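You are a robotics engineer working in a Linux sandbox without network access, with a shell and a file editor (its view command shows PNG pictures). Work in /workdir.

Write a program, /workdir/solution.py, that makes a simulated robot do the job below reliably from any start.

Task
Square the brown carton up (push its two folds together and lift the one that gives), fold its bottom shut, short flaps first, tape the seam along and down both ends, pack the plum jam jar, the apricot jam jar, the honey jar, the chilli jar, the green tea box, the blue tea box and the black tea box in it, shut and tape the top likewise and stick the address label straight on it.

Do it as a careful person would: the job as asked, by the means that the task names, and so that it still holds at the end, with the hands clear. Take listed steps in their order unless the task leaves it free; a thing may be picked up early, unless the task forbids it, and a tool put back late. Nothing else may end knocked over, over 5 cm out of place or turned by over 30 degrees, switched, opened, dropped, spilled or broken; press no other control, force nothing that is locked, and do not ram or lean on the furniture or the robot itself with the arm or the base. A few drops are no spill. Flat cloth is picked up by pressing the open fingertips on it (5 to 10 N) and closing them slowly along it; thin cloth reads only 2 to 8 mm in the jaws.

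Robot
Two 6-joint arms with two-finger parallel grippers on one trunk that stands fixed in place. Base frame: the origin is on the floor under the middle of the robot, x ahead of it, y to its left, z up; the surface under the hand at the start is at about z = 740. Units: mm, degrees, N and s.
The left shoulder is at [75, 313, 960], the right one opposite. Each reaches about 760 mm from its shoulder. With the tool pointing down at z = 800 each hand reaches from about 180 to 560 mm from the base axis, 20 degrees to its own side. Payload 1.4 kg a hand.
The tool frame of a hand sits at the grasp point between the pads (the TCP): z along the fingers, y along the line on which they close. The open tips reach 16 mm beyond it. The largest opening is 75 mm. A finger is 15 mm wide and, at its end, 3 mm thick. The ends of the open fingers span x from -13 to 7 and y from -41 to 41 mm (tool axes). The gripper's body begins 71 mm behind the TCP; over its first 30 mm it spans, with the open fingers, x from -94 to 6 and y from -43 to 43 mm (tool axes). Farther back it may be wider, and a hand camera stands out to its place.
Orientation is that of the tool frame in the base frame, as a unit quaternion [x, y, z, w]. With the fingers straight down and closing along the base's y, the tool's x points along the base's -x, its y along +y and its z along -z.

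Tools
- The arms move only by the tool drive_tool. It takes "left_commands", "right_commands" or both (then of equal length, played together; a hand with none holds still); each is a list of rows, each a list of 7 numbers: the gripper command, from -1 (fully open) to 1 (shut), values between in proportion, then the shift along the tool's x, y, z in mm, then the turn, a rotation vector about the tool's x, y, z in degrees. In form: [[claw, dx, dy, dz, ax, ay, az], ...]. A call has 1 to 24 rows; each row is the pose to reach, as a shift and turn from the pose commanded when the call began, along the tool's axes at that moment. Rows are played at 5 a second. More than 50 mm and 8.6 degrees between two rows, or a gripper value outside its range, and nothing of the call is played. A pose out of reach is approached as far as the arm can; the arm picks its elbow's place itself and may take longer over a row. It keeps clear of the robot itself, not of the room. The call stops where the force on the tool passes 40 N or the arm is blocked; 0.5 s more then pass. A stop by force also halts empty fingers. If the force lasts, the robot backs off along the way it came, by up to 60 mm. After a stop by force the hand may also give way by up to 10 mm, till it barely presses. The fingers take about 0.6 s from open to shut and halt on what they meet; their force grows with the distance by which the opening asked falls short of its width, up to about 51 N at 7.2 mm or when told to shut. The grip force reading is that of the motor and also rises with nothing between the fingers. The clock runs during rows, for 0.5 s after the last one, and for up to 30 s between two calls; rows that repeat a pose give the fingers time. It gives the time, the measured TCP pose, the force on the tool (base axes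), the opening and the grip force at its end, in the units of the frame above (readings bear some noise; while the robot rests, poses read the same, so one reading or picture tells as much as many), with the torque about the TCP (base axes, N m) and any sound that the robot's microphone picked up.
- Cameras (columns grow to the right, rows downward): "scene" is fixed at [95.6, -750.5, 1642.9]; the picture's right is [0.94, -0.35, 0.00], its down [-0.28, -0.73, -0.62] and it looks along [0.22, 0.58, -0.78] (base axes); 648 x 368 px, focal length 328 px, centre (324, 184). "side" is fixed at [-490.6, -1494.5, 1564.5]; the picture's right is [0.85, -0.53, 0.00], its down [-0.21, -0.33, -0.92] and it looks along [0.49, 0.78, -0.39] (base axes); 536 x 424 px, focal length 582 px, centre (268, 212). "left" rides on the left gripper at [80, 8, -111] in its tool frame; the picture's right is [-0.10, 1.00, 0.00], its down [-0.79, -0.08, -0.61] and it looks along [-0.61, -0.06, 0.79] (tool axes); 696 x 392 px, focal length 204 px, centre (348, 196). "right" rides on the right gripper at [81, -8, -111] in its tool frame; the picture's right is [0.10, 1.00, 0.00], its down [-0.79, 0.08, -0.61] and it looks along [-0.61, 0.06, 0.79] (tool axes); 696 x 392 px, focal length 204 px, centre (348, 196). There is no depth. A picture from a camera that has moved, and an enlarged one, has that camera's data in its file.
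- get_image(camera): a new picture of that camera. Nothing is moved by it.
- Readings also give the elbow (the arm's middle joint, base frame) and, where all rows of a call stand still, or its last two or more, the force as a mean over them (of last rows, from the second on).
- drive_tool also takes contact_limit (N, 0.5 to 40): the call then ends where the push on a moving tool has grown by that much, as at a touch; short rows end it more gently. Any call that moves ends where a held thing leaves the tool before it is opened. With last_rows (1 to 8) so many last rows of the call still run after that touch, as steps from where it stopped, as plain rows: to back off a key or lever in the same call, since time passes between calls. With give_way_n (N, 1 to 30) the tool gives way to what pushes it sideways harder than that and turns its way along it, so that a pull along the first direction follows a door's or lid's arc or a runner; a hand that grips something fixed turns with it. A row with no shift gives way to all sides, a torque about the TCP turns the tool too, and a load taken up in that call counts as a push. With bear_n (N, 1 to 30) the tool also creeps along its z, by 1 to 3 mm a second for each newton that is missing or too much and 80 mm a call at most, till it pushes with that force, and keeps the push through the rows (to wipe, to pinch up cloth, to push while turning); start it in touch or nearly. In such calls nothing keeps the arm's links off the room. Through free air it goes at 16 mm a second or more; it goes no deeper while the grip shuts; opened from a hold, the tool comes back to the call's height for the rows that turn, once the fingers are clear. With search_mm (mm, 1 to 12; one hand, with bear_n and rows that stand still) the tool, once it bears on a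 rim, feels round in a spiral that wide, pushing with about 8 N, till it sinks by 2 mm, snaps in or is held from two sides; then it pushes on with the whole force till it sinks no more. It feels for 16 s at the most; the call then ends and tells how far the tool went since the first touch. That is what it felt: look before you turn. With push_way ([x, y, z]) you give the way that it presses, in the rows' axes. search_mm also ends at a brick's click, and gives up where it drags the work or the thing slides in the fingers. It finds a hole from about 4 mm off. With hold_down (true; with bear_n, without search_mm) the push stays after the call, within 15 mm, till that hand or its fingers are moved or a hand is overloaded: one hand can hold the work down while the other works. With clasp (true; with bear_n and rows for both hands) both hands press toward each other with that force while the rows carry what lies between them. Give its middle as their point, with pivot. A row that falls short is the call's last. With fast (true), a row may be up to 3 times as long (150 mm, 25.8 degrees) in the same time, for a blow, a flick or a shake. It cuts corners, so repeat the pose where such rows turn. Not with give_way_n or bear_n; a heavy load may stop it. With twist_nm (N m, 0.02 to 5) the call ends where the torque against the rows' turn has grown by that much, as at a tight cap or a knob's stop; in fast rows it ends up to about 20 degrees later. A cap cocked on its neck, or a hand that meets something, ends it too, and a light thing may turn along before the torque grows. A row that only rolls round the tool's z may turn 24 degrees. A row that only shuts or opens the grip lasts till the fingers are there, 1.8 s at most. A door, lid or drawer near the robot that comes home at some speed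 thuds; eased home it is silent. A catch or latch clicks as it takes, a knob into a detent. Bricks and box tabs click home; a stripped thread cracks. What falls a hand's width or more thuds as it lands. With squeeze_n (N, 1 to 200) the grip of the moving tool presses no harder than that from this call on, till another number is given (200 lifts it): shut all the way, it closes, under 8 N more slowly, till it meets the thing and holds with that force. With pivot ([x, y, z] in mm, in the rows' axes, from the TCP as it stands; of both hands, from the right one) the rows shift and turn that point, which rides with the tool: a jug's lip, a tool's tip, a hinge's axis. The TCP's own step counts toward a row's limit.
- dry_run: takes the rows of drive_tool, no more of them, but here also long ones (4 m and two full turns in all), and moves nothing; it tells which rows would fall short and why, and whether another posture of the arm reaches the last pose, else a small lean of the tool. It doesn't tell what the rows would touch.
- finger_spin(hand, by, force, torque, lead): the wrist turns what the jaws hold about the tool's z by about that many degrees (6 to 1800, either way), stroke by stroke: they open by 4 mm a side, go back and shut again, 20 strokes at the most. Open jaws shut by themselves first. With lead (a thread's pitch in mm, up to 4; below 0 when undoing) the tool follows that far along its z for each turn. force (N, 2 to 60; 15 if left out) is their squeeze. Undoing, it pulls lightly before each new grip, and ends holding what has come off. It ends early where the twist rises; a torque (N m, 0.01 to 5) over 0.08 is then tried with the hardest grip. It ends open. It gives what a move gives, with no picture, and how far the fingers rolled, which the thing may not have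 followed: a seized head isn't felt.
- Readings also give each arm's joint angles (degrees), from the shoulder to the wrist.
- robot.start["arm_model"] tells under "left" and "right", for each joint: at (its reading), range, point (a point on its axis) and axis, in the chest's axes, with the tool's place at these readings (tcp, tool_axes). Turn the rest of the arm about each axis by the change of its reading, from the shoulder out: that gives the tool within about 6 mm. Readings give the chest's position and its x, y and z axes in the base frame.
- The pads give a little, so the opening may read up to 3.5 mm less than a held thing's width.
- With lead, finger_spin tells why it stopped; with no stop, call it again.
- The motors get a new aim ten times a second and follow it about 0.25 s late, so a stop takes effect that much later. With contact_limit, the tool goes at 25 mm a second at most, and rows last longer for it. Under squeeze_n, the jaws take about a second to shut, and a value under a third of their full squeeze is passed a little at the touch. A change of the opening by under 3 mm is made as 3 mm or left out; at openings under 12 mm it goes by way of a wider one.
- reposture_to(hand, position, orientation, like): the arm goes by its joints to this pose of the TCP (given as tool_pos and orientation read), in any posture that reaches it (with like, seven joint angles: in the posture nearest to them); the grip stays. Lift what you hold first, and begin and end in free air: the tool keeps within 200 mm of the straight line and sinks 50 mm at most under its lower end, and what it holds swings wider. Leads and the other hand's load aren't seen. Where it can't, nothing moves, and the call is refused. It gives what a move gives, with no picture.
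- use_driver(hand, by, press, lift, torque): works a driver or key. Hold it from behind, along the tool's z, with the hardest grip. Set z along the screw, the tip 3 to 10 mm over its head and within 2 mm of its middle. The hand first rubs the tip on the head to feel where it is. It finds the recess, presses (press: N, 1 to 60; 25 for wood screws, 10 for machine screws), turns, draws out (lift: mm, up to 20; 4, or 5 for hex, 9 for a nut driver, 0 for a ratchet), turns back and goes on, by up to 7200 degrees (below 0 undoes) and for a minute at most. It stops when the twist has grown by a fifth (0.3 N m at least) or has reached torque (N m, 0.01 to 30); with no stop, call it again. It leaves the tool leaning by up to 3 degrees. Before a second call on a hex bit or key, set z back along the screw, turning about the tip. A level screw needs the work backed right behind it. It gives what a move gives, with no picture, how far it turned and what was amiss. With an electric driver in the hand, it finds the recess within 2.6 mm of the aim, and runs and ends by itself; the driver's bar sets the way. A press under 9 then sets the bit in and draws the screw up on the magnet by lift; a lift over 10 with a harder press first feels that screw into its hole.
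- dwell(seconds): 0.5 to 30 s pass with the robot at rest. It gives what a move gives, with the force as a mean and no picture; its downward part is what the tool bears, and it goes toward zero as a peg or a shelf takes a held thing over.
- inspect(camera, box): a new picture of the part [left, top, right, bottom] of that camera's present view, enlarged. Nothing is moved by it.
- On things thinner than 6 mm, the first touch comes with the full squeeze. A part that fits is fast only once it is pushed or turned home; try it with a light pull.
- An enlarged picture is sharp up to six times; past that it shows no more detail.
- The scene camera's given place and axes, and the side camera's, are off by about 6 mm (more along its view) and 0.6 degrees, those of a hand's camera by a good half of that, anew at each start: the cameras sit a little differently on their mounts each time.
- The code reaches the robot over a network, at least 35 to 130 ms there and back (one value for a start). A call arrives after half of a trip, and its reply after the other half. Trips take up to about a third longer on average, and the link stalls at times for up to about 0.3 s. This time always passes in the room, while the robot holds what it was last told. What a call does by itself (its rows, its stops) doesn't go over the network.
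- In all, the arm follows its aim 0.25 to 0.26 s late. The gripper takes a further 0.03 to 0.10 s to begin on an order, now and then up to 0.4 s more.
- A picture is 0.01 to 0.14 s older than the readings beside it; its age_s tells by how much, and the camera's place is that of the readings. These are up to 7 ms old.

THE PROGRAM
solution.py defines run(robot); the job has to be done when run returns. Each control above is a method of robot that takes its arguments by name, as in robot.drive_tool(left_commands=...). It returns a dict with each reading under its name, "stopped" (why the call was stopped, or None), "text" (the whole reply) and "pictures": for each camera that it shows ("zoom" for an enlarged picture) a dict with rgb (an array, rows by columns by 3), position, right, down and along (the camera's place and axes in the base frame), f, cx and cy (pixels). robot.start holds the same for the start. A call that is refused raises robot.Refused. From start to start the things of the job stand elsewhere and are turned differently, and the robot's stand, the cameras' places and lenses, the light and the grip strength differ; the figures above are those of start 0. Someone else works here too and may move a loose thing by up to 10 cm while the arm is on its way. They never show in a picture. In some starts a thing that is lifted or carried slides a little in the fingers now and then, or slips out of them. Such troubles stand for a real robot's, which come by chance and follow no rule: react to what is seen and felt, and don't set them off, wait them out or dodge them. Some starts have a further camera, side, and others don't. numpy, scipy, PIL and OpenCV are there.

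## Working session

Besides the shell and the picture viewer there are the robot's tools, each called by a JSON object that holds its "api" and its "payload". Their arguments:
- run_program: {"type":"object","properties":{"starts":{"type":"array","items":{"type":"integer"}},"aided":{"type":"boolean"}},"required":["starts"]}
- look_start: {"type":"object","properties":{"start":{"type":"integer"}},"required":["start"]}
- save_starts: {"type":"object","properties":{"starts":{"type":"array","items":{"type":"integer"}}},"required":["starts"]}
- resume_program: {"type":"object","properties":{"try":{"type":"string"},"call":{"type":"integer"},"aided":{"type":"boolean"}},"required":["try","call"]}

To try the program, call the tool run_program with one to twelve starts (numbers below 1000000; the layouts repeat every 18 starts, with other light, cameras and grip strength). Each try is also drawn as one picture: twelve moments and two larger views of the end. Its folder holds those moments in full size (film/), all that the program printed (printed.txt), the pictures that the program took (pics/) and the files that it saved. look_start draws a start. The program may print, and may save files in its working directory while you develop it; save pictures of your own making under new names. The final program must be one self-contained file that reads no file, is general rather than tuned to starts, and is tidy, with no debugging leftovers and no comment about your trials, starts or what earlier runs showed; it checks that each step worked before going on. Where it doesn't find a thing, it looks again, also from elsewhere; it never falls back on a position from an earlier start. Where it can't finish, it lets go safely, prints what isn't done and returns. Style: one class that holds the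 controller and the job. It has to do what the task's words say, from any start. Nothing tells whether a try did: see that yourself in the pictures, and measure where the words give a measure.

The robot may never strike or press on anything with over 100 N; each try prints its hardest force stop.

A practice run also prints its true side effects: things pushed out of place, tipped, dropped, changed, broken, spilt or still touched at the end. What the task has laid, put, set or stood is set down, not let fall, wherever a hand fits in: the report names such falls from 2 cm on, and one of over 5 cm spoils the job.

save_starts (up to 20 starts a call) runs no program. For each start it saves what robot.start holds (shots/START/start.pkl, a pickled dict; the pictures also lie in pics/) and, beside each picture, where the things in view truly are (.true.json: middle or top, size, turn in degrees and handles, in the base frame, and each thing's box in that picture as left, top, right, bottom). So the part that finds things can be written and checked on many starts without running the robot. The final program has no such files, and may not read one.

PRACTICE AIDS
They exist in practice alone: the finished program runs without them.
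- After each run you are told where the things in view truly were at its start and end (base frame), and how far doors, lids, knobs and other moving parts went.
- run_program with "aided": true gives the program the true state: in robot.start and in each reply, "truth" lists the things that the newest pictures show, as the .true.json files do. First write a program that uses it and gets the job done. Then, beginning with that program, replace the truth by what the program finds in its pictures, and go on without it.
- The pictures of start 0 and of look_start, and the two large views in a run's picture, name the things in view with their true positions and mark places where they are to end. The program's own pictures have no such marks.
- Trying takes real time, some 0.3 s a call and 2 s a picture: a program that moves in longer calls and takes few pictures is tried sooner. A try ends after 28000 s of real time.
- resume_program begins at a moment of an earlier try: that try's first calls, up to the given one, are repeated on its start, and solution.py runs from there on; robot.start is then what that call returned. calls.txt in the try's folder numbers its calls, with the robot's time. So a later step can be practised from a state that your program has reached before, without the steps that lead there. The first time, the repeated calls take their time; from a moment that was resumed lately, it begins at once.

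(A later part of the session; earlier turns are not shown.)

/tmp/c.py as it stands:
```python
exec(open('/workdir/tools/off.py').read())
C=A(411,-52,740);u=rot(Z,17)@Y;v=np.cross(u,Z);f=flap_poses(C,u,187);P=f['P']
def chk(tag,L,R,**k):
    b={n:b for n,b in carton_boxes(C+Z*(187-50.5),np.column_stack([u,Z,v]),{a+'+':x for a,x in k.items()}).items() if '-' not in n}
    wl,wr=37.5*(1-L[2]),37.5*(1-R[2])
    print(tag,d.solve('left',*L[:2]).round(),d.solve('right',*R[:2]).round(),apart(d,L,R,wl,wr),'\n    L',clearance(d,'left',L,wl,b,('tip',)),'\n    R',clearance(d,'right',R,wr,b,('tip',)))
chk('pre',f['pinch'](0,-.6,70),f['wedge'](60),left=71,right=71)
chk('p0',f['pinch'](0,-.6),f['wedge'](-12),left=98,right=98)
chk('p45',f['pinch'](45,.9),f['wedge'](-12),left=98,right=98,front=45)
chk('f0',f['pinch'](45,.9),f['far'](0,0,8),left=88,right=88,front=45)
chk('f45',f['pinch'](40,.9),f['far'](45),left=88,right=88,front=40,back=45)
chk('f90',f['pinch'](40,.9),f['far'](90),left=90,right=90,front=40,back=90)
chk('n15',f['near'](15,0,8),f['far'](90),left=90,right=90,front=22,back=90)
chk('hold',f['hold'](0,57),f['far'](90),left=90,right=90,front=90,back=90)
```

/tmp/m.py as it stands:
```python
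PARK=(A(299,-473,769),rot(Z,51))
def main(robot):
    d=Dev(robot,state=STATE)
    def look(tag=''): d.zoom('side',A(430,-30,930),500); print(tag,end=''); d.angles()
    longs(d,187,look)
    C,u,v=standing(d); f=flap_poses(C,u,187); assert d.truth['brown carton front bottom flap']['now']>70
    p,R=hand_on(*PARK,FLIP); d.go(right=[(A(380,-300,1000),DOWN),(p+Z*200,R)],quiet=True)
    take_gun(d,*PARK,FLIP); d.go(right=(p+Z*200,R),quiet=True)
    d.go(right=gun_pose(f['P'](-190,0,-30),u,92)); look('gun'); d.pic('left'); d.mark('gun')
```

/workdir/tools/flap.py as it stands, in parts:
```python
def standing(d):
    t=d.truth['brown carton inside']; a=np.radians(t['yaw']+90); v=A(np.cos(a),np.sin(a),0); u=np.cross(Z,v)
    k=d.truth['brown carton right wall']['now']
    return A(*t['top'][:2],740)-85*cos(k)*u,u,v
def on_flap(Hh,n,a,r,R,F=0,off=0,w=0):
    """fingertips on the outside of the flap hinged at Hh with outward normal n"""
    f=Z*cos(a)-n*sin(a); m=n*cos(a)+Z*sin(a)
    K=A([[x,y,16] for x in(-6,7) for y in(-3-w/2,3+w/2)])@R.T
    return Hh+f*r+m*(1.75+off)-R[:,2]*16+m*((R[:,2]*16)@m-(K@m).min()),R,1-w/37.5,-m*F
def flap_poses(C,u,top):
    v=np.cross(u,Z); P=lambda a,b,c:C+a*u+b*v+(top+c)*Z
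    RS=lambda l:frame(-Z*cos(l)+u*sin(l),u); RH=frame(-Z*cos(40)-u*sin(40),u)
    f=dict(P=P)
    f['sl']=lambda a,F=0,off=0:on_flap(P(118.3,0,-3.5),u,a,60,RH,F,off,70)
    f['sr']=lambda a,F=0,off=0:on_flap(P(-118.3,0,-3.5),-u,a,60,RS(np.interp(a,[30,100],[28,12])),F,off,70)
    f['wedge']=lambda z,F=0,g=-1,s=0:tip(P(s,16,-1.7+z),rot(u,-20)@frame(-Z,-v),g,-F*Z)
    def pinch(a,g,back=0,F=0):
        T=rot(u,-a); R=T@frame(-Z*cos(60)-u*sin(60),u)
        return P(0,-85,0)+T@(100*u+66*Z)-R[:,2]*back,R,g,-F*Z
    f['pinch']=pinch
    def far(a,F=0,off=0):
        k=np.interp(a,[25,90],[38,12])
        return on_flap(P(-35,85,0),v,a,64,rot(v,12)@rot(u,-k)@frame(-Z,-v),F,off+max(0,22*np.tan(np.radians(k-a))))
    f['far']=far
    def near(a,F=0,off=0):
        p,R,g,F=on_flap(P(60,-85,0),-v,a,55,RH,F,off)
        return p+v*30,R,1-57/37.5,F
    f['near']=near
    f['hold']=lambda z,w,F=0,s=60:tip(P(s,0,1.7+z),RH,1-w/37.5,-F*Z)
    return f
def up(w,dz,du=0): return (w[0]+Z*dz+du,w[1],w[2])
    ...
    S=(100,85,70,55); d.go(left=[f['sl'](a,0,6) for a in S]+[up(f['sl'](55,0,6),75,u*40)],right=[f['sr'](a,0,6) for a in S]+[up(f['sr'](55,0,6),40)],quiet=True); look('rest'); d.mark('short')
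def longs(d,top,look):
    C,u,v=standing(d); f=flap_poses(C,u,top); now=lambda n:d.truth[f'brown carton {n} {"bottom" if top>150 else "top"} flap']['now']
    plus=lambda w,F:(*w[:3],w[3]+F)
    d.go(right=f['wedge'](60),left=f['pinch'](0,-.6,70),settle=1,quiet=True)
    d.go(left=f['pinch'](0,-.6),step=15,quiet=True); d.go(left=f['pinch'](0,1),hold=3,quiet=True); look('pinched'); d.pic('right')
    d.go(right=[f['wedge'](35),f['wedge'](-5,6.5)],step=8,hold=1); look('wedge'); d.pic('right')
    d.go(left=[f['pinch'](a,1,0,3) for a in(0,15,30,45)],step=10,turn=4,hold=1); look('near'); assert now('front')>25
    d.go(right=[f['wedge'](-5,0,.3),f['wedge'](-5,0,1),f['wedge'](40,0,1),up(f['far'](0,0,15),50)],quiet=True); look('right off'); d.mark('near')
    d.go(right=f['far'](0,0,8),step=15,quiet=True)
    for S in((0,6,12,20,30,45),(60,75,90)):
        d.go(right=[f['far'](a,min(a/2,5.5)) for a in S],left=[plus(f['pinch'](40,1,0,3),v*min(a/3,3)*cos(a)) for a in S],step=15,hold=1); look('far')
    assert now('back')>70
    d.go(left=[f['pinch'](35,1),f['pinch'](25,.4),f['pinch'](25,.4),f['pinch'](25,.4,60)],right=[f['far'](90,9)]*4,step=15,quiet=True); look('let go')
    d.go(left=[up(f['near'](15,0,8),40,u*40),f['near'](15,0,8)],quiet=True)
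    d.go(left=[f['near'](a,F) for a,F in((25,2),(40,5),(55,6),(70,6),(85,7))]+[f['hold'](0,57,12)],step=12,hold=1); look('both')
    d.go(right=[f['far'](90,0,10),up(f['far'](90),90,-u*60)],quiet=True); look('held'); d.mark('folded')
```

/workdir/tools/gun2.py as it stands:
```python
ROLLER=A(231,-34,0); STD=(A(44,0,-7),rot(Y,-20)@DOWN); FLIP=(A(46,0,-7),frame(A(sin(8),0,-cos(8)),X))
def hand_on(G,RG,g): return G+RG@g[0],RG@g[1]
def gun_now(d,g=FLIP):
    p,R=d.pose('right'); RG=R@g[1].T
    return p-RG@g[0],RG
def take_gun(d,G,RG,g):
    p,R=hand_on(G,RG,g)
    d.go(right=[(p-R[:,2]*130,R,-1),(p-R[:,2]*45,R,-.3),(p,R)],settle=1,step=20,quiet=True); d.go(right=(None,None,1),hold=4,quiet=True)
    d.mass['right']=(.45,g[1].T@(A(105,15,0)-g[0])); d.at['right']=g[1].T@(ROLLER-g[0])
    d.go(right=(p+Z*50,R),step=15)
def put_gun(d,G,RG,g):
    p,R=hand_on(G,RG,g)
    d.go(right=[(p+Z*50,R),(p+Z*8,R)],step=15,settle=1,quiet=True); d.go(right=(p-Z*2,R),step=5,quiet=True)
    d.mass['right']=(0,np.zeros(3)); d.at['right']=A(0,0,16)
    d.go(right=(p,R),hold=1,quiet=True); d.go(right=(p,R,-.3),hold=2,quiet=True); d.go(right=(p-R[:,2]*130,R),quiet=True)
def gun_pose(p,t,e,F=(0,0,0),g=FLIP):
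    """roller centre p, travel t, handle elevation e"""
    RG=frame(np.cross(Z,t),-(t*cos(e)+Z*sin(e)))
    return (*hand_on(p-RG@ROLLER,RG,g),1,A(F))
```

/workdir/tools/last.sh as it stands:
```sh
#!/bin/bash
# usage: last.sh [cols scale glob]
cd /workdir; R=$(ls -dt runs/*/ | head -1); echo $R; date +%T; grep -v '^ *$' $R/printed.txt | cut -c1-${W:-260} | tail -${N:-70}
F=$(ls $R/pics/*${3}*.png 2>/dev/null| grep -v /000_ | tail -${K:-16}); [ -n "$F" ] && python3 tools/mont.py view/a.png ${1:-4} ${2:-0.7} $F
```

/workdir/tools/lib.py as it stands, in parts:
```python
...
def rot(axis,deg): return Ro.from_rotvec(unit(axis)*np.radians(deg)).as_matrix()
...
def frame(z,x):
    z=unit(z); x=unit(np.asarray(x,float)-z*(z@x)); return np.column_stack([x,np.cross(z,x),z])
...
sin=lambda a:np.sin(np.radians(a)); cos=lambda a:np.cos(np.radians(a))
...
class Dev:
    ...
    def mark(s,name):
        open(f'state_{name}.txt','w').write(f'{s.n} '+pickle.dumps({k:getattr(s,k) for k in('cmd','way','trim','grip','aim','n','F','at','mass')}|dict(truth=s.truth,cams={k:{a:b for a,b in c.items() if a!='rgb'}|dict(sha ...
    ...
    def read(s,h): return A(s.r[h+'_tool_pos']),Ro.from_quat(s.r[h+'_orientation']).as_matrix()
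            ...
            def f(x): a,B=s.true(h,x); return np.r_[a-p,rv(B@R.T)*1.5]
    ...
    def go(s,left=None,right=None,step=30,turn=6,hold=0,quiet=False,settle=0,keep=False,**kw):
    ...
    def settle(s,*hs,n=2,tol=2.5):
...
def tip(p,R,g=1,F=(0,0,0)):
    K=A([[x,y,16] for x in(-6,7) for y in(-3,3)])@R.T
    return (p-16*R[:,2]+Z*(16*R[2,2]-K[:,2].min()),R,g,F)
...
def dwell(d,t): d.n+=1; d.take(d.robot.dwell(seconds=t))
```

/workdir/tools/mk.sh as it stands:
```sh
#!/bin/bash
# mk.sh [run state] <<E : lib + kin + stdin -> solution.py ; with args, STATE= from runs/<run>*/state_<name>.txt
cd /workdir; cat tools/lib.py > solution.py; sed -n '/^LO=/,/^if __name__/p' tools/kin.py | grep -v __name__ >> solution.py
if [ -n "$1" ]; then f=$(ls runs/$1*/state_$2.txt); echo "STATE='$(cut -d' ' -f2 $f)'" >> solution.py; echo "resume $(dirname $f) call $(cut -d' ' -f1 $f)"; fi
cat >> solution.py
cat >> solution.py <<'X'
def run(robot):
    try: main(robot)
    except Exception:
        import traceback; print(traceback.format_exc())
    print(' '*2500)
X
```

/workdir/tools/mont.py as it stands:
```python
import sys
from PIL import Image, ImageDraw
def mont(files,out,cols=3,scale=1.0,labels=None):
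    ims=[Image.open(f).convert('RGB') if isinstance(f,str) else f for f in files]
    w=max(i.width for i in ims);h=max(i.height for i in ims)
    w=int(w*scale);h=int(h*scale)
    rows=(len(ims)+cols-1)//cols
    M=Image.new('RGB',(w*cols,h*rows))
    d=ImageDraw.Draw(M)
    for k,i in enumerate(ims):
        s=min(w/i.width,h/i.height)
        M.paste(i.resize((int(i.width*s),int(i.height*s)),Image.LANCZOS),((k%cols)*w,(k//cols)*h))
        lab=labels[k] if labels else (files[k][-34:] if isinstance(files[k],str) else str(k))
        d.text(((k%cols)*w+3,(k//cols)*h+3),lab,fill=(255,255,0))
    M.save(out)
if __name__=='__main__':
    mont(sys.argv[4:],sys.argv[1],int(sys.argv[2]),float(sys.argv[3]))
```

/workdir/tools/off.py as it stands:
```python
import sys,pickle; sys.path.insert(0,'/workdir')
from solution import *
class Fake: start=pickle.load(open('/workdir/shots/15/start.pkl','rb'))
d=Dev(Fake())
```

```bash
cd /workdir; python3 - <<'E'
s=open('tools/flap.py').read()
a=s.index("    f['wedge']="); b=s.index("def up(")
s=s[:a]+'''    RW=rot(u,-20)@frame(-Z,-v); RK=frame(-Z*cos(58)-u*sin(58),u)
    f['keep']=lambda a,F=0,off=0:on_flap(P(118.3,0,-3.5),u,a,56,RK,F,off,50)
    def wedge(a,F=0,z=0,g=-1):
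        r=np.interp(a,[65,93],[70,78])
        return tip(P(-118.3+r*sin(a)+40,16,-1.7+r*cos(a)+z),RW,g,-F*Z)
    f['wedge']=wedge
    def pinch(s,a,g,back=0,F=0):
        T=rot(u,-s*a); R=T@frame(-Z*cos(60)-u*sin(60),u)
        return P(0,85*s,0)+T@(100*u+66*Z)-R[:,2]*back,R,g,-F*Z
    f['pinch']=pinch
    def roof(a,F=0,z=0,s=60):
        r=np.interp(a,[35,90],[78,60]); w=np.clip(2*(85-r*sin(a))-3,0,75)
        return tip(P(s,0,1.7+r*cos(a)+z),RH,1-w/37.5,-F*Z)
    f['roof']=roof
    return f
'''+s[b:]
a=s.index("def longs(")
s=s[:a]+'''def longs(d,top,look):
    C,u,v=standing(d); f=flap_poses(C,u,top); now=lambda n:d.truth[f'brown carton {n} {"bottom" if top>150 else "top"} flap']['now']
    d.go(right=f['wedge'](65,0,25),left=f['keep'](65,0,15),quiet=True)
    d.go(left=[f['keep'](a,F) for a,F in((70,0),(80,4),(100,4.5))],step=10,hold=1,quiet=True); d.settle('right')
    d.go(right=[f['wedge'](a,F) for a,F in((65,0),(75,3),(85,3.5),(93,3.5))],step=8,hold=1); look('wedge')
    d.go(left=[f['keep'](92,1),f['keep'](85,0,8),up(f['keep'](85,0,8),40,u*70)],right=[f['wedge'](93,6)]*3,step=15); look('wedged')
    for s,n in((-1,'front'),(1,'back')):
        pinch=lambda *a:f['pinch'](s,*a)
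        d.go(left=pinch(0,-.6,60),settle=1,quiet=True)
        d.go(left=pinch(0,-.6),step=15,quiet=True); d.go(left=pinch(0,1),hold=3,quiet=True); look('pinched')
        d.go(left=[pinch(a,1,0,4) for a in(0,15,30,42)],step=10,turn=4,hold=1); look(n); assert now(n)>25
        if s<0: d.go(right=[f['wedge'](93,0,0,.3),f['wedge'](93,0,0,1),f['wedge'](93,0,60,1),up(f['wedge'](93,0,60,1),10,-u*200)],quiet=True); look('right off')
        d.go(left=[pinch(a,1,0,4) for a in(55,65,74)],step=10,turn=4,hold=1); look(n); dwell(d,15)
        d.go(left=[pinch(a,1,0,2) for a in(60,45)],step=10,turn=5,quiet=True); d.go(left=pinch(42,.3),hold=2,quiet=True); d.go(left=pinch(42,.3,60),quiet=True); look('rest')
        C,u,v=standing(d); f=flap_poses(C,u,top)
    d.mark('creased')
    d.go(left=f['roof'](40,0,30),settle=1,quiet=True)
    d.go(left=[f['roof'](a,F) for a,F in((40,0),(50,8),(60,10))],step=8,hold=1); look('roof')
    d.go(left=[f['roof'](a,F) for a,F in((70,12),(80,13),(90,15))],step=8,hold=1); look('held'); d.mark('folded')
'''
open('tools/flap.py','w').write(s)
E
cat tools/flap.py tools/gun2.py /tmp/m.py | tools/mk.sh 033 short
cat > /tmp/c2.py <<'E'
exec(open('/tmp/c.py').read().split("chk('pre'")[0])
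chk('pre',f['keep'](65,0,15),f['wedge'](65,0,25),left=71,right=71)
chk('pre',f['keep'](100),f['wedge'](65),left=100,right=65)
chk('w',f['keep'](100),f['wedge'](93),left=100,right=93)
chk('p0',f['pinch'](-1,0,-.6),f['wedge'](93),left=93,right=93)
chk('p42',f['pinch'](-1,42,.9),f['wedge'](93),left=93,right=93,front=42)
R=up(f['wedge'](93,0,60,1),10,-u*200)
chk('p74',f['pinch'](-1,74,.9),R,left=90,right=90,front=74)
chk('f0',f['pinch'](1,0,-.6),R,left=87,right=87,front=44)
chk('f74',f['pinch'](1,74,.9),R,left=90,right=90,front=44,back=74)
chk('r',f['roof'](40,0,30),R,left=88,right=88,front=44,back=44)
chk('r',f['roof'](44),R,left=88,right=88,front=44,back=44)
chk('r',f['roof'](90),R,left=90,right=90,front=90,back=90)
E
python3 /tmp/c2.py
```

```text
resume runs/033_start15 call 57
pre [ 29.  -1. 121.   7.  54. -24.] [34. 31. 61. 70. 96. 12.] finger|finger=41 
    L finger/left+=35 finger/front+=37 finger/back+=37 body/front+=49 
    R finger/left+=45 finger/right+=47 finger/back+=49 camera/front+=56
pre [ 31.   5. 126.  -5.  55. -22.] [34. 30. 68. 63. 96. 12.] finger|finger=27 
    L finger/left+=7 finger/left=21 finger/front+=33 finger/back+=33 
    R finger/right+=15 camera/front+=33 finger/back+=34 stalk/front+=48
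w [ 31.   5. 126.  -5.  55. -22.] [36. 31. 75. 56. 97. 14.] finger|finger=15 
    L finger/left+=7 finger/left=21 finger/front+=33 finger/back+=33 
    R camera/front+=7 finger/back+=11 stalk/front+=16 finger/right+=18
p0 [ 41. -17. 133.   5.  62. -14.] [36. 31. 75. 56. 97. 14.] tip|finger=40 
    L finger/front+=28 body/front+=49 finger/left+=64 finger/left=66 
    R camera/front+=7 finger/back+=11 stalk/front+=16 finger/right+=18
p42 [ 22.   7. 118.  13.  28.   1.] [36. 31. 75. 56. 97. 14.] finger|finger=33 
    L finger/front+=0 body/back+=25 finger/back+=41 finger/left+=41 
    R finger/front+=10 finger/back+=11 body/front+=15 finger/right+=18
p74 [ 17.  26. 113.   6.   9.  20.] [  8.  28.  63.  70.  87. -12.] tip|body=271 
    L finger/back+=-1 body/back+=-1 finger/front+=0 body/back=6 
    R finger/back+=88 finger/front+=94 body/back+=101 finger/right+=111
f0 [ 18.  11. 103.  17.  45. -32.] [  8.  28.  63.  70.  87. -12.] finger|body=260 
    L finger/back+=28 body/back+=49 finger/left+=62 finger/front+=65 
    R finger/front+=82 finger/back+=88 body/front+=93 body/back+=101
f74 [ 43.   9. 159. -75.  89. -72.] [  8.  28.  63.  70.  87. -12.] tip|body=274 
    L finger/front+=-1 finger/back+=0 finger/left+=6 body/front=6 
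    R finger/front+=82 body/front+=93 finger/back+=94 finger/right+=111
r [ 36.  11.  84.  47.  67. -26.] [  8.  28.  63.  70.  87. -12.] finger|body=195 
    L finger/back+=42 finger/front+=42 body/back+=95 body/front+=95 
    R finger/back+=79 finger/front+=82 body/front+=93 body/back+=102
r [ 36.  11.  93.  39.  67. -26.] [  8.  28.  63.  70.  87. -12.] finger|body=195 
    L finger/back+=9 finger/front+=9 body/back+=60 body/front+=60 
    R finger/back+=79 finger/front+=82 body/front+=93 body/back+=102
r [ 36.  12. 103.  27.  67. -26.] [  8.  28.  63.  70.  87. -12.] finger|body=196 
    L finger/back+=14 finger/front+=14 finger/left+=18 finger/left=43 
    R finger/back+=110 finger/front+=110 finger/right+=111 finger/right=111
```

```bash
cd /workdir; sed -i 's/R=T@frame(-Z\*cos(60)-u\*sin(60),u)/R=T@frame(-Z*cos(73)-u*sin(73),u)/; s/T@(100\*u+66\*Z)/T@(103*u+64*Z)/; s/for a in(55,65,74)/for a in(55,65,72)/' tools/flap.py; cat tools/flap.py tools/gun2.py /tmp/m.py | tools/mk.sh 033 short; sed -i 's/74/72/g' /tmp/c2.py; python3 /tmp/c2.py | grep -v '^    R' | sed -n 7,16p
```

```text
resume runs/033_start15 call 57
p0 [ 37. -21. 147. -19.  56.  -8.] [36. 31. 75. 56. 97. 14.] tip|finger=42 
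    L finger/front+=28 body/front+=56 finger/left+=60 finger/left=62 
p42 [ 21.   2. 137. -26.  29.  23.] [36. 31. 75. 56. 97. 14.] tip|finger=37 
    L finger/front+=0 body/back+=36 finger/left+=38 finger/left=40 
p72 [ 16.  21. 136. -54.  18.  60.] [  8.  28.  63.  70.  87. -12.] tip|body=272 
    L finger/front+=0 finger/left+=7 finger/left=9 finger/back+=14 
f0 [ 14.   8. 118. -10.  35. -22.] [  8.  28.  63.  70.  87. -12.] tip|body=263 
    L finger/back+=28 body/back+=56 finger/left+=59 finger/left=62 
f72 [ 33.  11. 160. -80.  66. -71.] [  8.  28.  63.  70.  87. -12.] tip|body=276 
    L finger/back+=0 finger/front+=7 finger/left+=7 finger/left=9 
```

{"api": "resume_program", "payload": {"try": "runs/033_start15", "call": 57, "aided": true}}

```text
start 15: the program ran to its end; ended at 222 s after 43 calls; force stops 0; side effects: parcel back bottom is still touched; parcel front bottom is still touched; picture: runs/037_start15/film.png
truly, at the start (base frame, mm): brown carton middle [463.0, 70.0, 742.0], turned -90.0 degrees; plum jam jar middle [343.0, 237.0, 771.0], turned -158.0 degrees; brown carton inside top [418.0, 70.0, 828.0], turned -90.0 degrees; apricot jam jar middle [340.0, 377.0, 771.0], turned 73.0 degrees; honey jar middle [478.0, 342.0, 771.0], turned -95.0 degrees; chilli jar middle [429.0, 412.0, 771.0], turned 163.0 degrees; green tea box middle [541.0, 331.0, 774.0], turned 80.0 degrees; blue tea box middle [631.0, 294.0, 774.0], turned 121.0 degrees; black tea box middle [644.0, 83.0, 774.0], turned -38.0 degrees; address label middle [513.0, -455.0, 815.0], turned -90.0 degrees; brown carton back bottom flap middle [369.0, -100.0, 752.0], turned to 0.0 degrees (shut 90.0, open 0.0); brown carton front bottom flap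 middle [369.0, 70.0, 742.0], turned to 0.0 degrees (shut 90.0, open 0.0); brown carton right bottom flap middle [373.0, -135.0, 745.0], turned to -0.0 degrees (shut 90.0, open 0.0); brown carton left bottom flap middle [373.0, 105.0, 749.0], turned to 0.0 degrees (shut 90.0, open 0.0); brown carton back wall middle [463.0, -100.0, 752.0], turned to 178.0 degrees (shut 90.0, open 0.0); brown carton right wall middle [463.0, -135.0, 745.0], turned to 2.0 degrees (shut 90.0, open 0.0)
truly, at the end (base frame, mm): brown carton middle [339.0, -75.0, 876.0], turned -73.0 degrees; plum jam jar middle [343.0, 237.0, 771.0], turned -158.0 degrees; brown carton inside top [422.0, -50.0, 920.0], turned -73.0 degrees; apricot jam jar middle [340.0, 377.0, 771.0], turned 73.0 degrees; honey jar middle [478.0, 342.0, 771.0], turned -95.0 degrees; chilli jar middle [429.0, 412.0, 771.0], turned 163.0 degrees; blue tea box middle [631.0, 294.0, 774.0], turned 121.0 degrees; black tea box middle [644.0, 83.0, 774.0], turned -38.0 degrees; address label middle [513.0, -455.0, 815.0], turned -90.0 degrees; brown carton left bottom flap middle [400.0, 26.0, 925.0], turned to 86.2 degrees (shut 90.0, open 0.0); brown carton back bottom flap middle [481.0, -31.0, 961.0], turned to 35.7 degrees (shut 90.0, open 0.0); brown carton front bottom flap middle [366.0, -67.0, 959.0], turned to 39.7 degrees (shut 90.0, open 0.0); brown carton left wall middle [387.0, 67.0, 875.0], turned to 90.1 degrees (shut 90.0, open 0.0); brown carton right bottom flap middle [445.0, -125.0, 925.0], turned to 86.6 degrees (shut 90.0, open 0.0); brown carton back wall middle [505.0, -24.0, 875.0], turned to 89.9 degrees (shut 90.0, open 0.0); brown carton right wall middle [458.0, -166.0, 875.0], turned to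 90.1 degrees (shut 90.0, open 0.0)
truly, parts that move: brown carton back bottom flap turns from 90 (shut) to 0 (open) degrees: 0 at the start, -1.4 to 72.4 on the way, 35.7 at the end; brown carton front bottom flap turns from 90 (shut) to 0 (open) degrees: 0 at the start, -1.4 to 70.7 on the way, 39.7 at the end; brown carton right bottom flap turns from 90 (shut) to 0 (open) degrees: -0 at the start, -0 to 102.3 on the way, 86.6 at the end; brown carton left bottom flap turns from 90 (shut) to 0 (open) degrees: 0 at the start, 0 to 111.5 on the way, 86.2 at the end; brown carton back wall turns from 90 (shut) to 0 (open) degrees: 178 at the start, 89.9 to 178 on the way, 89.9 at the end; brown carton right wall turns from 90 (shut) to 0 (open) degrees: 2 at the start, 2 to 90.1 on the way, 90.1 at the end; brown carton left wall turns from 90 (shut) to 0 (open) degrees: 87.7 at the start, 87.7 to 90.1 on the way, 90.1 at the end; brown carton right top flap turns from 90 (shut) to 0 (open) degrees: 0 at the start, 0 to 0 on the way, 0 at the end
```

```bash
cd /workdir; K=12 tools/last.sh 4 0.65
```

```text
runs/037_start15/
11:07:49
!! out of reach right [ 431.9 -133.8 1020.3] [10. 30. 65. 86. 68. 83.] [-0.  0. -1.  1. -3. -2.]
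[61] go t=146 r p=[422.2 -56.3 932.9] e=[-1.  -6.7 -5.7] r=[-1.8  0.6 -0.4] F=[ 0.8 -0.8  2. ] w=74.9 q=[35 31 75 57 98 13] 
wedge    bb=-1 bt=1 bw=92 fb=-1 ft=-0 lb=112 lt=1 lw=88 rb=95 rt=0 rw=88 [[329.0, -76.0, 876.0], -73.0, 90]
[63] go t=148 l p=[370.9  88.4 993.3] e=[ 1.  -0.3  1.2] r=[-0.1 -0.6  0.1] F=[-0.1  0.5 -0.8] w=49.5 q=[ 21  -9 123  17  48 -31] 
[63] go t=148 r p=[421.8 -56.3 926.5] e=[ -1.4  -6.8 -12.2] r=[-2.5  1.  -0.2] F=[ 0.6 -0.6  3.1] w=74.9 q=[35 32 75 57 98 13] 
wedged    bb=-1 bt=1 bw=92 fb=-1 ft=0 lb=85 lt=1 lw=88 rb=100 rt=0 rw=88 [[329.0, -76.0, 876.0], -73.0, 90]
pinched    bb=-1 bt=1 bw=92 fb=1 ft=0 lb=85 lt=1 lw=88 rb=101 rt=0 rw=88 [[329.0, -76.0, 876.0], -73.0, 90]
[70] go t=157 l p=[341.7  33.  971.2] e=[-0.9 -0.9 -3.3] r=[ 0.3 -1.2 -0.7] F=[-2.4  0.4  4. ] w=2.7 q=[ 21   2 136 -26  29  21] 
front    bb=-1 bt=2 bw=90 fb=40 ft=-0 lb=86 lt=1 lw=90 rb=102 rt=0 rw=90 [[331.0, -76.0, 877.0], -74.0, 90]
right off    bb=-1 bt=2 bw=90 fb=40 ft=-0 lb=86 lt=1 lw=90 rb=87 rt=0 rw=90 [[331.0, -76.0, 877.0], -74.0, 90]
[74] go t=163 l p=[357.5  38.3 944.8] e=[-2.3 -0.9 -2. ] r=[ 0.1 -1.5 -0.3] F=[ 1.2 -0.8  4.1] w=2.7 q=[ 17  22 136 -55  18  58] 
front    bb=-1 bt=2 bw=91 fb=70 ft=-0 lb=89 lt=1 lw=89 rb=88 rt=0 rw=89 [[331.0, -75.0, 877.0], -73.0, 90]
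rest    bb=-1 bt=2 bw=92 fb=40 ft=-0 lb=88 lt=1 lw=88 rb=84 rt=0 rw=88 [[331.0, -73.0, 876.0], -73.0, 90]
pinched    bb=0 bt=1 bw=92 fb=40 ft=-0 lb=88 lt=1 lw=88 rb=84 rt=0 rw=88 [[329.0, -74.0, 876.0], -73.0, 90]
[86] go t=192 l p=[421.7  61.  974.4] e=[-3.2  0.6 -0.2] r=[-0.8  1.3  0.1] F=[0.2 0.1 4.4] w=2.7 q=[ 25  -4 146 -41  54 -47] 
back    bb=40 bt=1 bw=90 fb=35 ft=-0 lb=86 lt=1 lw=90 rb=87 rt=0 rw=90 [[326.0, -76.0, 876.0], -74.0, 90]
[88] go t=194 l p=[405.8  55.3 945.2] e=[-1.9  0.1 -1.6] r=[-0.3  0.5 -0.4] F=[1.6 1.6 5.6] w=2.7 q=[ 32  12 160 -80  64 -71] 
back    bb=72 bt=2 bw=90 fb=35 ft=0 lb=89 lt=1 lw=90 rb=89 rt=0 rw=90 [[329.0, -75.0, 876.0], -74.0, 90]
rest    bb=42 bt=1 bw=91 fb=35 ft=0 lb=87 lt=1 lw=89 rb=87 rt=0 rw=89 [[329.0, -78.0, 876.0], -74.0, 90]
[97] go t=220 l p=[386.8  22.7 981.5] e=[-6.1  9.   1.1] r=[1.7 1.4 1.2] F=[-1.   3.1 17.6] w=44.9 q=[ 36  11  95  38  68 -27] 
roof    bb=41 bt=2 bw=90 fb=40 ft=0 lb=86 lt=1 lw=90 rb=86 rt=0 rw=90 [[326.0, -78.0, 876.0], -73.0, 90]
[99] go t=222 l p=[399.6  24.7 968. ] e=[ 6.7 11.  22.5] r=[ 0.2 -2.3  2.2] F=[-3.7  8.1 29.7] w=44.9 q=[ 35  10 101  30  68 -27] 
held    bb=36 bt=11 bw=90 fb=40 ft=-8 lb=86 lt=1 lw=90 rb=87 rt=0 rw=90 [[339.0, -75.0, 876.0], -73.0, 90]
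Traceback (most recent call last):
  File "solution.py", line 303, in run
    try: main(robot)
         ~~~~^^^^^^^
  File "solution.py", line 298, in main
    C,u,v=standing(d); f=flap_poses(C,u,187); assert d.truth['brown carton front bottom flap']['now']>70
                                                     ^^^^^^^^^^^^^^^^^^^^^^^^^^^^^^^^^^^^^^^^^^^^^^^^^^^
AssertionError
```

View /workdir/view/a.png

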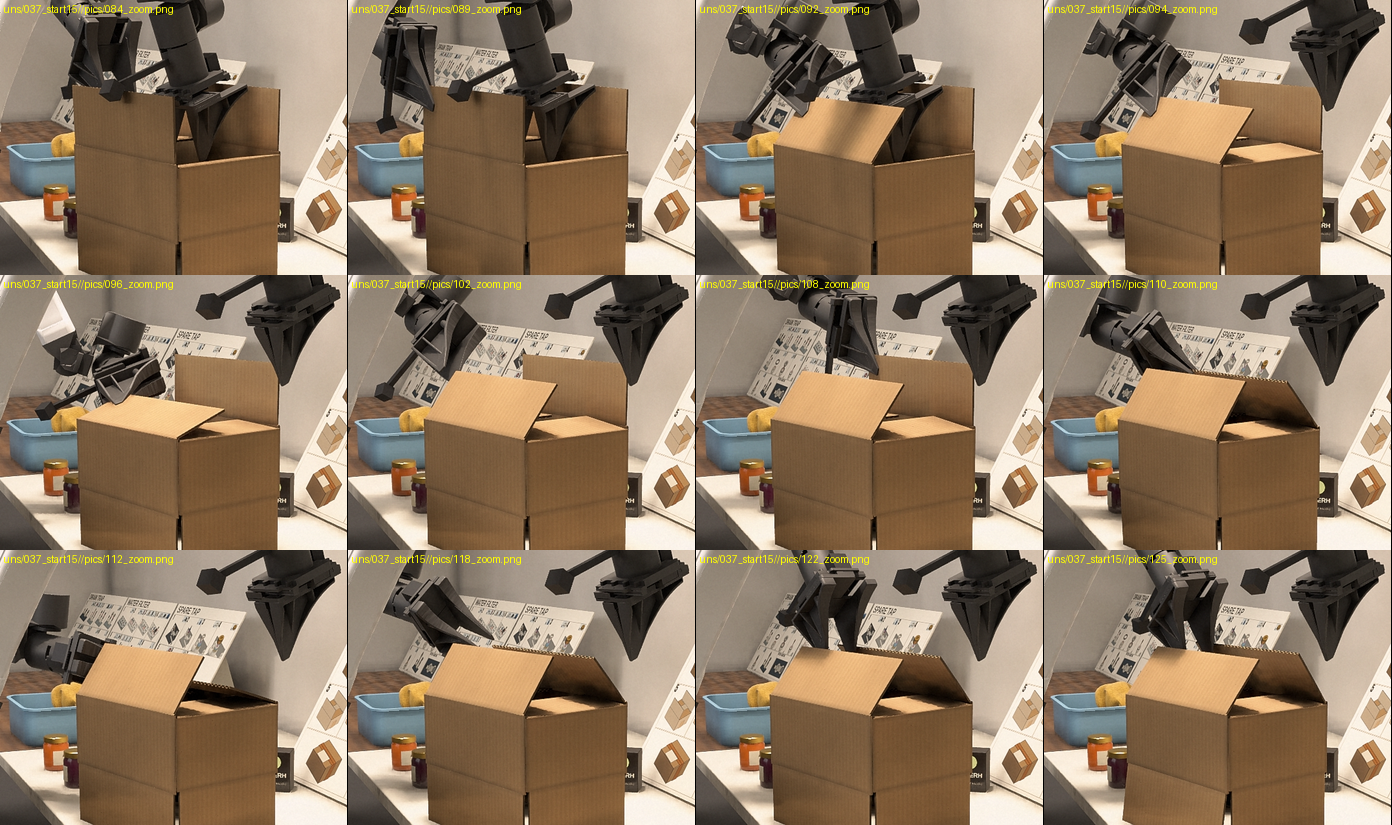

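```bash
cd /workdir
python3 - <<'E'
s=open('tools/flap.py').read()
a=s.index("    def roof("); b=s.index("    return f\n")
s=s[:a]+'''    f['roof']=lambda a,F=0,z=0,s=60,e=0,w=75:tip(P(s,e,1.7/sin(a)+(85-w/2)*cos(a)/sin(a)+z),RH,1-w/37.5,-F*Z)
'''+s[b:]
a=s.index("    d.go(left=f['roof'](40,0,30)")
s=s[:a]+'''def roof(d,top,look):
    C,u,v=standing(d); f=flap_poses(C,u,top); now=lambda n:d.truth[f'brown carton {n} {"bottom" if top>150 else "top"} flap']['now']
    e=43*(sin(now('front'))-sin(now('back')))
    d.go(left=f['roof'](40,0,30,e=e),settle=2)
    d.go(left=[f['roof'](a,F,e=k*e) for a,F,k in((38,0,1),(45,10,.5),(55,13,0))],step=8,hold=1); look('roof')
    d.go(left=[f['roof'](a,F) for a,F in((70,16),(80,18),(90,21))],step=8,hold=1); look('held'); d.mark('folded')
'''
open('tools/flap.py','w').write(s)
E
sed -i 's/longs(d,187,look)/roof(d,187,look)/' /tmp/m.py; cat tools/flap.py tools/gun2.py /tmp/m.py | tools/mk.sh 037 creased
```

```text
resume runs/037_start15 call 94
```

{"api": "resume_program", "payload": {"try": "runs/037_start15", "call": 94, "aided": true}}

```text
start 15: the program ran to its end; ended at 223 s after 7 calls; force stops 0; side effects: parcel back bottom is still touched; parcel front bottom is still touched; picture: runs/038_start15/film.png
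truly, at the start (base frame, mm): brown carton middle [463.0, 70.0, 742.0], turned -90.0 degrees; plum jam jar middle [343.0, 237.0, 771.0], turned -158.0 degrees; brown carton inside top [418.0, 70.0, 828.0], turned -90.0 degrees; apricot jam jar middle [340.0, 377.0, 771.0], turned 73.0 degrees; honey jar middle [478.0, 342.0, 771.0], turned -95.0 degrees; chilli jar middle [429.0, 412.0, 771.0], turned 163.0 degrees; green tea box middle [541.0, 331.0, 774.0], turned 80.0 degrees; blue tea box middle [631.0, 294.0, 774.0], turned 121.0 degrees; black tea box middle [644.0, 83.0, 774.0], turned -38.0 degrees; address label middle [513.0, -455.0, 815.0], turned -90.0 degrees; brown carton back bottom flap middle [369.0, -100.0, 752.0], turned to 0.0 degrees (shut 90.0, open 0.0); brown carton front bottom flap middle [369.0, 70.0, 742.0], turned to 0.0 degrees (shut 90.0, open 0.0); brown carton right bottom flap middle [373.0, -135.0, 745.0], turned to -0.0 degrees (shut 90.0, open 0.0); brown carton left bottom flap middle [373.0, 105.0, 749.0], turned to 0.0 degrees (shut 90.0, open 0.0); brown carton back wall middle [463.0, -100.0, 752.0], turned to 178.0 degrees (shut 90.0, open 0.0); brown carton right wall middle [463.0, -135.0, 745.0], turned to 2.0 degrees (shut 90.0, open 0.0)
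truly, at the end (base frame, mm): brown carton middle [338.0, -61.0, 876.0], turned -77.0 degrees; plum jam jar middle [343.0, 237.0, 771.0], turned -158.0 degrees; brown carton inside top [423.0, -42.0, 921.0], turned -77.0 degrees; apricot jam jar middle [340.0, 377.0, 771.0], turned 73.0 degrees; chilli jar middle [429.0, 412.0, 771.0], turned 163.0 degrees; blue tea box middle [631.0, 294.0, 774.0], turned 121.0 degrees; black tea box middle [644.0, 83.0, 774.0], turned -38.0 degrees; address label middle [513.0, -455.0, 815.0], turned -90.0 degrees; brown carton left bottom flap middle [405.0, 35.0, 923.0], turned to 90.0 degrees (shut 90.0, open 0.0); brown carton front bottom flap middle [376.0, -53.0, 946.0], turned to 63.5 degrees (shut 90.0, open 0.0); brown carton left wall middle [395.0, 77.0, 876.0], turned to 89.8 degrees (shut 90.0, open 0.0); brown carton back bottom flap middle [465.0, -32.0, 927.0], turned to 90.3 degrees (shut 90.0, open 0.0); brown carton right bottom flap middle [441.0, -118.0, 923.0], turned to 90.0 degrees (shut 90.0, open 0.0); brown carton back wall middle [507.0, -22.0, 876.0], turned to 90.2 degrees (shut 90.0, open 0.0); brown carton right wall middle [451.0, -160.0, 876.0], turned to 89.8 degrees (shut 90.0, open 0.0); brown carton left top flap middle [395.0, 76.0, 786.0], turned to 1.1 degrees (shut 90.0, open 0.0)
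truly, parts that move: brown carton back bottom flap turns from 90 (shut) to 0 (open) degrees: 0 at the start, -1.4 to 90.3 on the way, 90.3 at the end; brown carton front bottom flap turns from 90 (shut) to 0 (open) degrees: 0 at the start, -1.4 to 70.7 on the way, 63.5 at the end; brown carton right bottom flap turns from 90 (shut) to 0 (open) degrees: -0 at the start, -0 to 102.3 on the way, 90 at the end; brown carton left bottom flap turns from 90 (shut) to 0 (open) degrees: 0 at the start, 0 to 111.5 on the way, 90 at the end; brown carton back wall turns from 90 (shut) to 0 (open) degrees: 178 at the start, 89.9 to 178 on the way, 90.2 at the end; brown carton right wall turns from 90 (shut) to 0 (open) degrees: 2 at the start, 2 to 90.1 on the way, 89.8 at the end; brown carton left wall turns from 90 (shut) to 0 (open) degrees: 87.7 at the start, 87.7 to 90.1 on the way, 89.8 at the end; brown carton right top flap turns from 90 (shut) to 0 (open) degrees: 0 at the start, 0 to 0 on the way, 0 at the end
```

```bash
cd /workdir; K=4 tools/last.sh 2 0.9
```

```text
runs/038_start15/
11:11:52
[97] go t=218 l p=[ 387.6   12.2 1031.5] e=[-1.6 -0.4 -1.5] r=[0.3 0.5 0.2] F=[0.2 0.4 2.5] w=74.9 q=[ 37  12  84  47  67 -27] 
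[98] go t=221 l p=[375.1  21.4 952.6] e=[-17.8   7.7 -26.5] r=[ 3.4  5.9 -1.2] F=[ 0.7 -1.8  9.2] w=74.9 q=[ 36  14  97  39  66 -28] 
roof    bb=85 bt=3 bw=90 fb=45 ft=0 lb=89 lt=1 lw=90 rb=90 rt=0 rw=90 [[340.0, -61.0, 876.0], -77.0, 90]
[100] go t=223 l p=[368.4  21.5 934.9] e=[-24.4   7.8 -10.6] r=[ 1.3  7.  -1. ] F=[-0.9  2.  25.6] w=74.5 q=[ 36  13 103  33  63 -27] 
held    bb=90 bt=2 bw=90 fb=64 ft=1 lb=90 lt=1 lw=90 rb=90 rt=0 rw=90 [[338.0, -61.0, 876.0], -77.0, 90]
Traceback (most recent call last):
  File "solution.py", line 303, in run
    try: main(robot)
         ~~~~^^^^^^^
  File "solution.py", line 298, in main
    C,u,v=standing(d); f=flap_poses(C,u,187); assert d.truth['brown carton front bottom flap']['now']>70
                                                     ^^^^^^^^^^^^^^^^^^^^^^^^^^^^^^^^^^^^^^^^^^^^^^^^^^^
AssertionError
```

View /workdir/view/a.png

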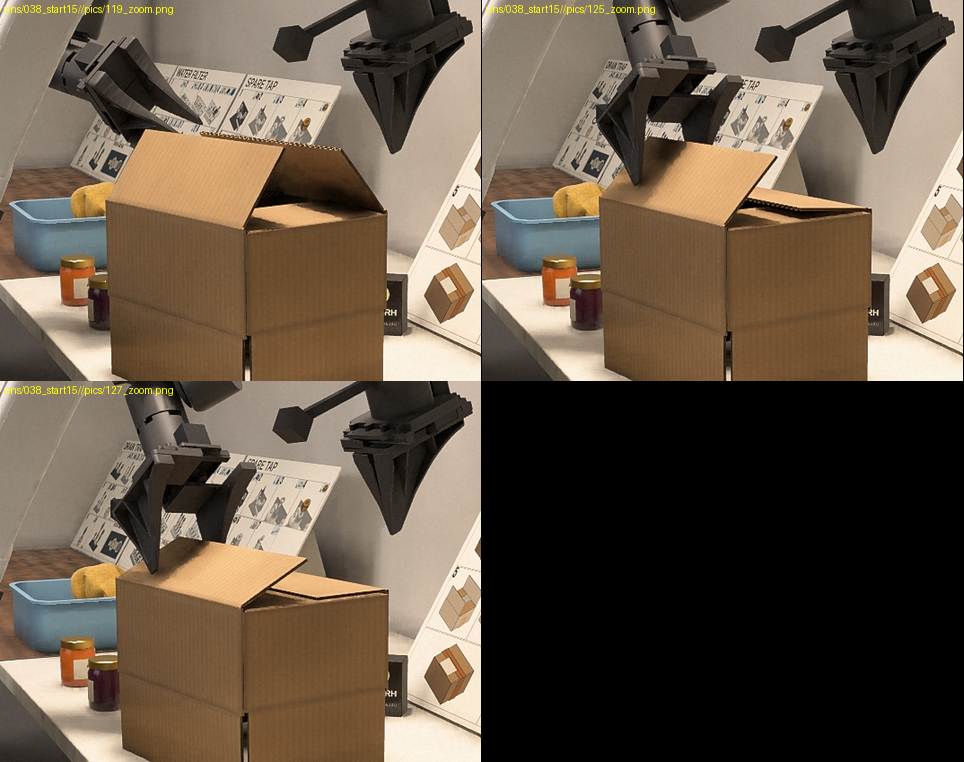

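```bash
cd /workdir
python3 - <<'E'
s=open('tools/flap.py').read()
a=s.index("    f['roof']="); b=s.index("    return f\n")
s=s[:a]+'''    f['near']=lambda a,F=0,z=0:(tip(P(-50,-85+60*sin(a),1.7+60*cos(a)+z),RW)[0],RW,-1,-F*(Z*sin(a)-v*cos(a)))
    RF=frame(-Z*cos(48)-u*sin(48),u)
    f['far']=lambda a,F=0,z=0,s=60,w=45:(tip(P(s,85-62*sin(a)+1.7*cos(a)-w/2,1.7+62*cos(a)+z),RF)[0],RF,1-w/37.5,-F*(Z*sin(a)+v*cos(a)))
'''+s[b:]
a=s.index("    for s,n in((-1,'front')")
s=s[:a]+'''    for s,n in((-1,'front'),(1,'back')):
        pinch=lambda *a:f['pinch'](s,*a)
        d.go(left=pinch(0,-.6,60),settle=1,quiet=True)
        d.go(left=pinch(0,-.6),step=15,quiet=True); d.go(left=pinch(0,1),hold=3,quiet=True)
        d.go(left=[pinch(a,1,0,4) for a in(0,15,30,42)],step=10,turn=4,hold=1); look(n); assert now(n)>25
        if s<0: d.go(right=[f['wedge'](93,0,0,.3),f['wedge'](93,0,0,1),f['wedge'](93,0,60,1)],quiet=True)
        d.go(left=[pinch(a,1,0,4) for a in(55,65,72)],step=10,turn=4,hold=1,quiet=True)
        if s<0:
            d.go(right=f['near'](72,0,30),settle=1,quiet=True); d.go(right=[f['near'](72),f['near'](72,6)],step=10,hold=1)
            d.go(left=pinch(70,.6),hold=2,quiet=True); d.go(left=[pinch(66,.6,25),pinch(60,.6,60)],quiet=True); look('taken')
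            d.go(right=[f['near'](80,7),f['near'](90,11)],step=8,hold=1); look('near')
        else:
            dwell(d,10)
            d.go(left=[pinch(a,1,0,2) for a in(60,45)],step=10,turn=5,quiet=True); d.go(left=pinch(42,.3),hold=2,quiet=True); d.go(left=pinch(42,.3,60),quiet=True); look('rest')
    d.go(left=[up(f['far'](38,0,35),0,u*70+v*6),up(f['far'](38,0,35),0,v*6)],settle=1,quiet=True)
    d.go(left=[f['far'](a,F) for a,F in((38,0),(45,6),(60,7),(75,8),(86,9),(90,18))],step=8,hold=1); look('far')
    d.go(right=[f['near'](90),f['near'](90,0,30),up(f['near'](90,0,60),0,-u*150)],quiet=True); look('held'); d.mark('folded')
'''
open('tools/flap.py','w').write(s)
E
sed -i 's/roof(d,187,look)/longs(d,187,look)/' /tmp/m.py; cat tools/flap.py tools/gun2.py /tmp/m.py | tools/mk.sh 033 short
cat > /tmp/c2.py <<'E'
exec(open('/tmp/c.py').read().split("chk('pre'")[0])
chk('take',f['pinch'](-1,72,.9),f['near'](72),left=90,right=90,front=72)
chk('f0',f['pinch'](1,0,-.6),f['near'](90),left=90,right=90,front=90)
chk('f72',f['pinch'](1,72,.9),f['near'](90),left=90,right=90,front=90,back=72)
chk('f40',f['far'](38,0,35),f['near'](90),left=90,right=90,front=90,back=40)
chk('f60',f['far'](60),f['near'](90),left=90,right=90,front=90,back=60)
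chk('f90',f['far'](90),f['near'](90),left=90,right=90,front=90,back=90)
E
python3 /tmp/c2.py; ls runs/02[3457]_start15/pics | head -70 | tr '\n' ' '; ls view
```

```text
resume runs/033_start15 call 57
take [ 16.  21. 136. -54.  18.  60.] [30. 17. 88. 56. 95.  9.] tip|finger=91 
    L finger/front+=0 finger/left+=7 finger/left=9 finger/back+=14 
    R finger/front+=21 finger/right+=40 finger/right=46 finger/left+=54
f0 [ 14.   8. 118. -10.  35. -22.] [30. 18. 91. 52. 95.  9.] tip|finger=85 
    L finger/back+=28 body/back+=56 finger/left+=60 finger/left=62 
    R finger/front+=18 finger/right+=21 finger/right=31 finger/left+=42
f72 [ 33.  11. 160. -80.  66. -71.] [30. 18. 91. 52. 95.  9.] tip|finger=93 
    L finger/back+=0 finger/left+=7 finger/left=9 finger/front+=9 
    R finger/back+=17 finger/front+=18 finger/right+=21 finger/right=31
f40 [ 31.   9.  91.  36.  60. -28.] [30. 18. 91. 52. 95.  9.] tip|finger=44 
    L finger/back+=36 body/back+=78 finger/front+=97 camera/back+=97 
    R finger/front+=18 finger/right+=21 finger/back+=22 finger/right=31
f60 [ 33.   7. 105.  23.  61. -26.] [30. 18. 91. 52. 95.  9.] finger|finger=50 
    L finger/back+=11 finger/front+=44 finger/left+=47 body/back+=49 
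    R finger/back+=18 finger/front+=18 finger/right+=21 finger/right=31
f90 [ 34.   8. 113.  15.  62. -25.] [30. 18. 91. 52. 95.  9.] finger|finger=42 
    L finger/back+=13 finger/front+=13 finger/left+=16 finger/left=39 
    R finger/front+=18 finger/right+=21 finger/back+=30 finger/right=31
runs/023_start15/pics: 000_left.json 000_left.png 000_right.json 000_right.png 000_scene.json 000_scene.png 000_side.json 000_side.png 002_right.json 002_right.png 005_right.json 005_right.png 011_right.json 011_right.png 014_right.json 014_right.png 015_zoom.json 015_zoom.png 016_zoom.json 016_zoom.png 018_right.json 018_right.png 019_zoom.json 019_zoom.png 020_zoom.json 020_zoom.png 023_right.json 023_right.png 024_zoom.json 024_zoom.png 025_zoom.json 025_zoom.png  runs/024_start15/pics: 000_left.json 000_left.png 000_right.json 000_right.png 000_scene.json 000_scene.png 000_side.json 000_side.png 005_right.json 005_right.png 008_right.json 008_right.png 011_right.json 011_right.png 013_right.json 013_right.png 016_right.json 016_right.png 019_zoom.json 019_zoom.png 022_zoom.json 022_zoom.png 024_zoom.json 024_zoom.png 026_zoom.json 026_zoom.png 029_zoom.json 029_zoom.png 031_zoom.json 031_zoom.png 033_zoom.json 033_zoom.png 035_zoom.json 035_zoom.png 038_zoom.json a.png
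b.png
ba13.pkl
ba15.pkl
fit11.pkl
fit13.pkl
fit15.pkl
true13.pkl
true15.pkl
```

{"api": "resume_program", "payload": {"try": "runs/033_start15", "call": 57, "aided": true}}

```text
start 15: the program ran to its end; ended at 230 s after 52 calls; force stops 0; side effects: parcel back bottom is still touched; parcel front bottom is still touched; parcel gun is still touched; picture: runs/039_start15/film.png
truly, at the start (base frame, mm): brown carton middle [463.0, 70.0, 742.0], turned -90.0 degrees; plum jam jar middle [343.0, 237.0, 771.0], turned -158.0 degrees; brown carton inside top [418.0, 70.0, 828.0], turned -90.0 degrees; apricot jam jar middle [340.0, 377.0, 771.0], turned 73.0 degrees; honey jar middle [478.0, 342.0, 771.0], turned -95.0 degrees; chilli jar middle [429.0, 412.0, 771.0], turned 163.0 degrees; green tea box middle [541.0, 331.0, 774.0], turned 80.0 degrees; blue tea box middle [631.0, 294.0, 774.0], turned 121.0 degrees; black tea box middle [644.0, 83.0, 774.0], turned -38.0 degrees; address label middle [513.0, -455.0, 815.0], turned -90.0 degrees; brown carton back bottom flap middle [369.0, -100.0, 752.0], turned to 0.0 degrees (shut 90.0, open 0.0); brown carton front bottom flap middle [369.0, 70.0, 742.0], turned to 0.0 degrees (shut 90.0, open 0.0); brown carton right bottom flap middle [373.0, -135.0, 745.0], turned to -0.0 degrees (shut 90.0, open 0.0); brown carton left bottom flap middle [373.0, 105.0, 749.0], turned to 0.0 degrees (shut 90.0, open 0.0); brown carton back wall middle [463.0, -100.0, 752.0], turned to 178.0 degrees (shut 90.0, open 0.0); brown carton right wall middle [463.0, -135.0, 745.0], turned to 2.0 degrees (shut 90.0, open 0.0)
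truly, at the end (base frame, mm): brown carton middle [336.0, -69.0, 876.0], turned -72.0 degrees; plum jam jar middle [343.0, 237.0, 771.0], turned -158.0 degrees; brown carton inside top [418.0, -43.0, 921.0], turned -72.0 degrees; apricot jam jar middle [340.0, 377.0, 771.0], turned 73.0 degrees; honey jar middle [478.0, 342.0, 771.0], turned -95.0 degrees; chilli jar middle [429.0, 412.0, 771.0], turned 163.0 degrees; green tea box middle [541.0, 331.0, 774.0], turned 80.0 degrees; blue tea box middle [631.0, 294.0, 774.0], turned 121.0 degrees; black tea box middle [644.0, 83.0, 774.0], turned -38.0 degrees; address label middle [513.0, -455.0, 815.0], turned -90.0 degrees; brown carton left bottom flap middle [394.0, 30.0, 923.0], turned to 90.0 degrees (shut 90.0, open 0.0); red tape gun middle [493.0, -279.0, 1031.0], turned 109.0 degrees; brown carton front bottom flap middle [377.0, -56.0, 927.0], turned to 90.3 degrees (shut 90.0, open 0.0); brown carton back bottom flap middle [461.0, -33.0, 927.0], turned to 90.3 degrees (shut 90.0, open 0.0); brown carton left wall middle [382.0, 72.0, 876.0], turned to 88.6 degrees (shut 90.0, open 0.0); brown carton back wall middle [502.0, -19.0, 876.0], turned to 91.4 degrees (shut 90.0, open 0.0)
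truly, parts that move: brown carton back bottom flap turns from 90 (shut) to 0 (open) degrees: 0 at the start, -1.4 to 90.3 on the way, 90.3 at the end; brown carton front bottom flap turns from 90 (shut) to 0 (open) degrees: 0 at the start, -1.4 to 90.3 on the way, 90.3 at the end; brown carton right bottom flap turns from 90 (shut) to 0 (open) degrees: -0 at the start, -0 to 103.7 on the way, 90 at the end; brown carton left bottom flap turns from 90 (shut) to 0 (open) degrees: 0 at the start, 0 to 111.5 on the way, 90 at the end; brown carton back wall turns from 90 (shut) to 0 (open) degrees: 178 at the start, 87.8 to 178 on the way, 91.4 at the end; brown carton right wall turns from 90 (shut) to 0 (open) degrees: 2 at the start, 2 to 92.2 on the way, 88.6 at the end; brown carton left wall turns from 90 (shut) to 0 (open) degrees: 87.7 at the start, 87.7 to 92.2 on the way, 88.6 at the end; brown carton right top flap turns from 90 (shut) to 0 (open) degrees: 0 at the start, 0 to 0 on the way, 0 at the end
```

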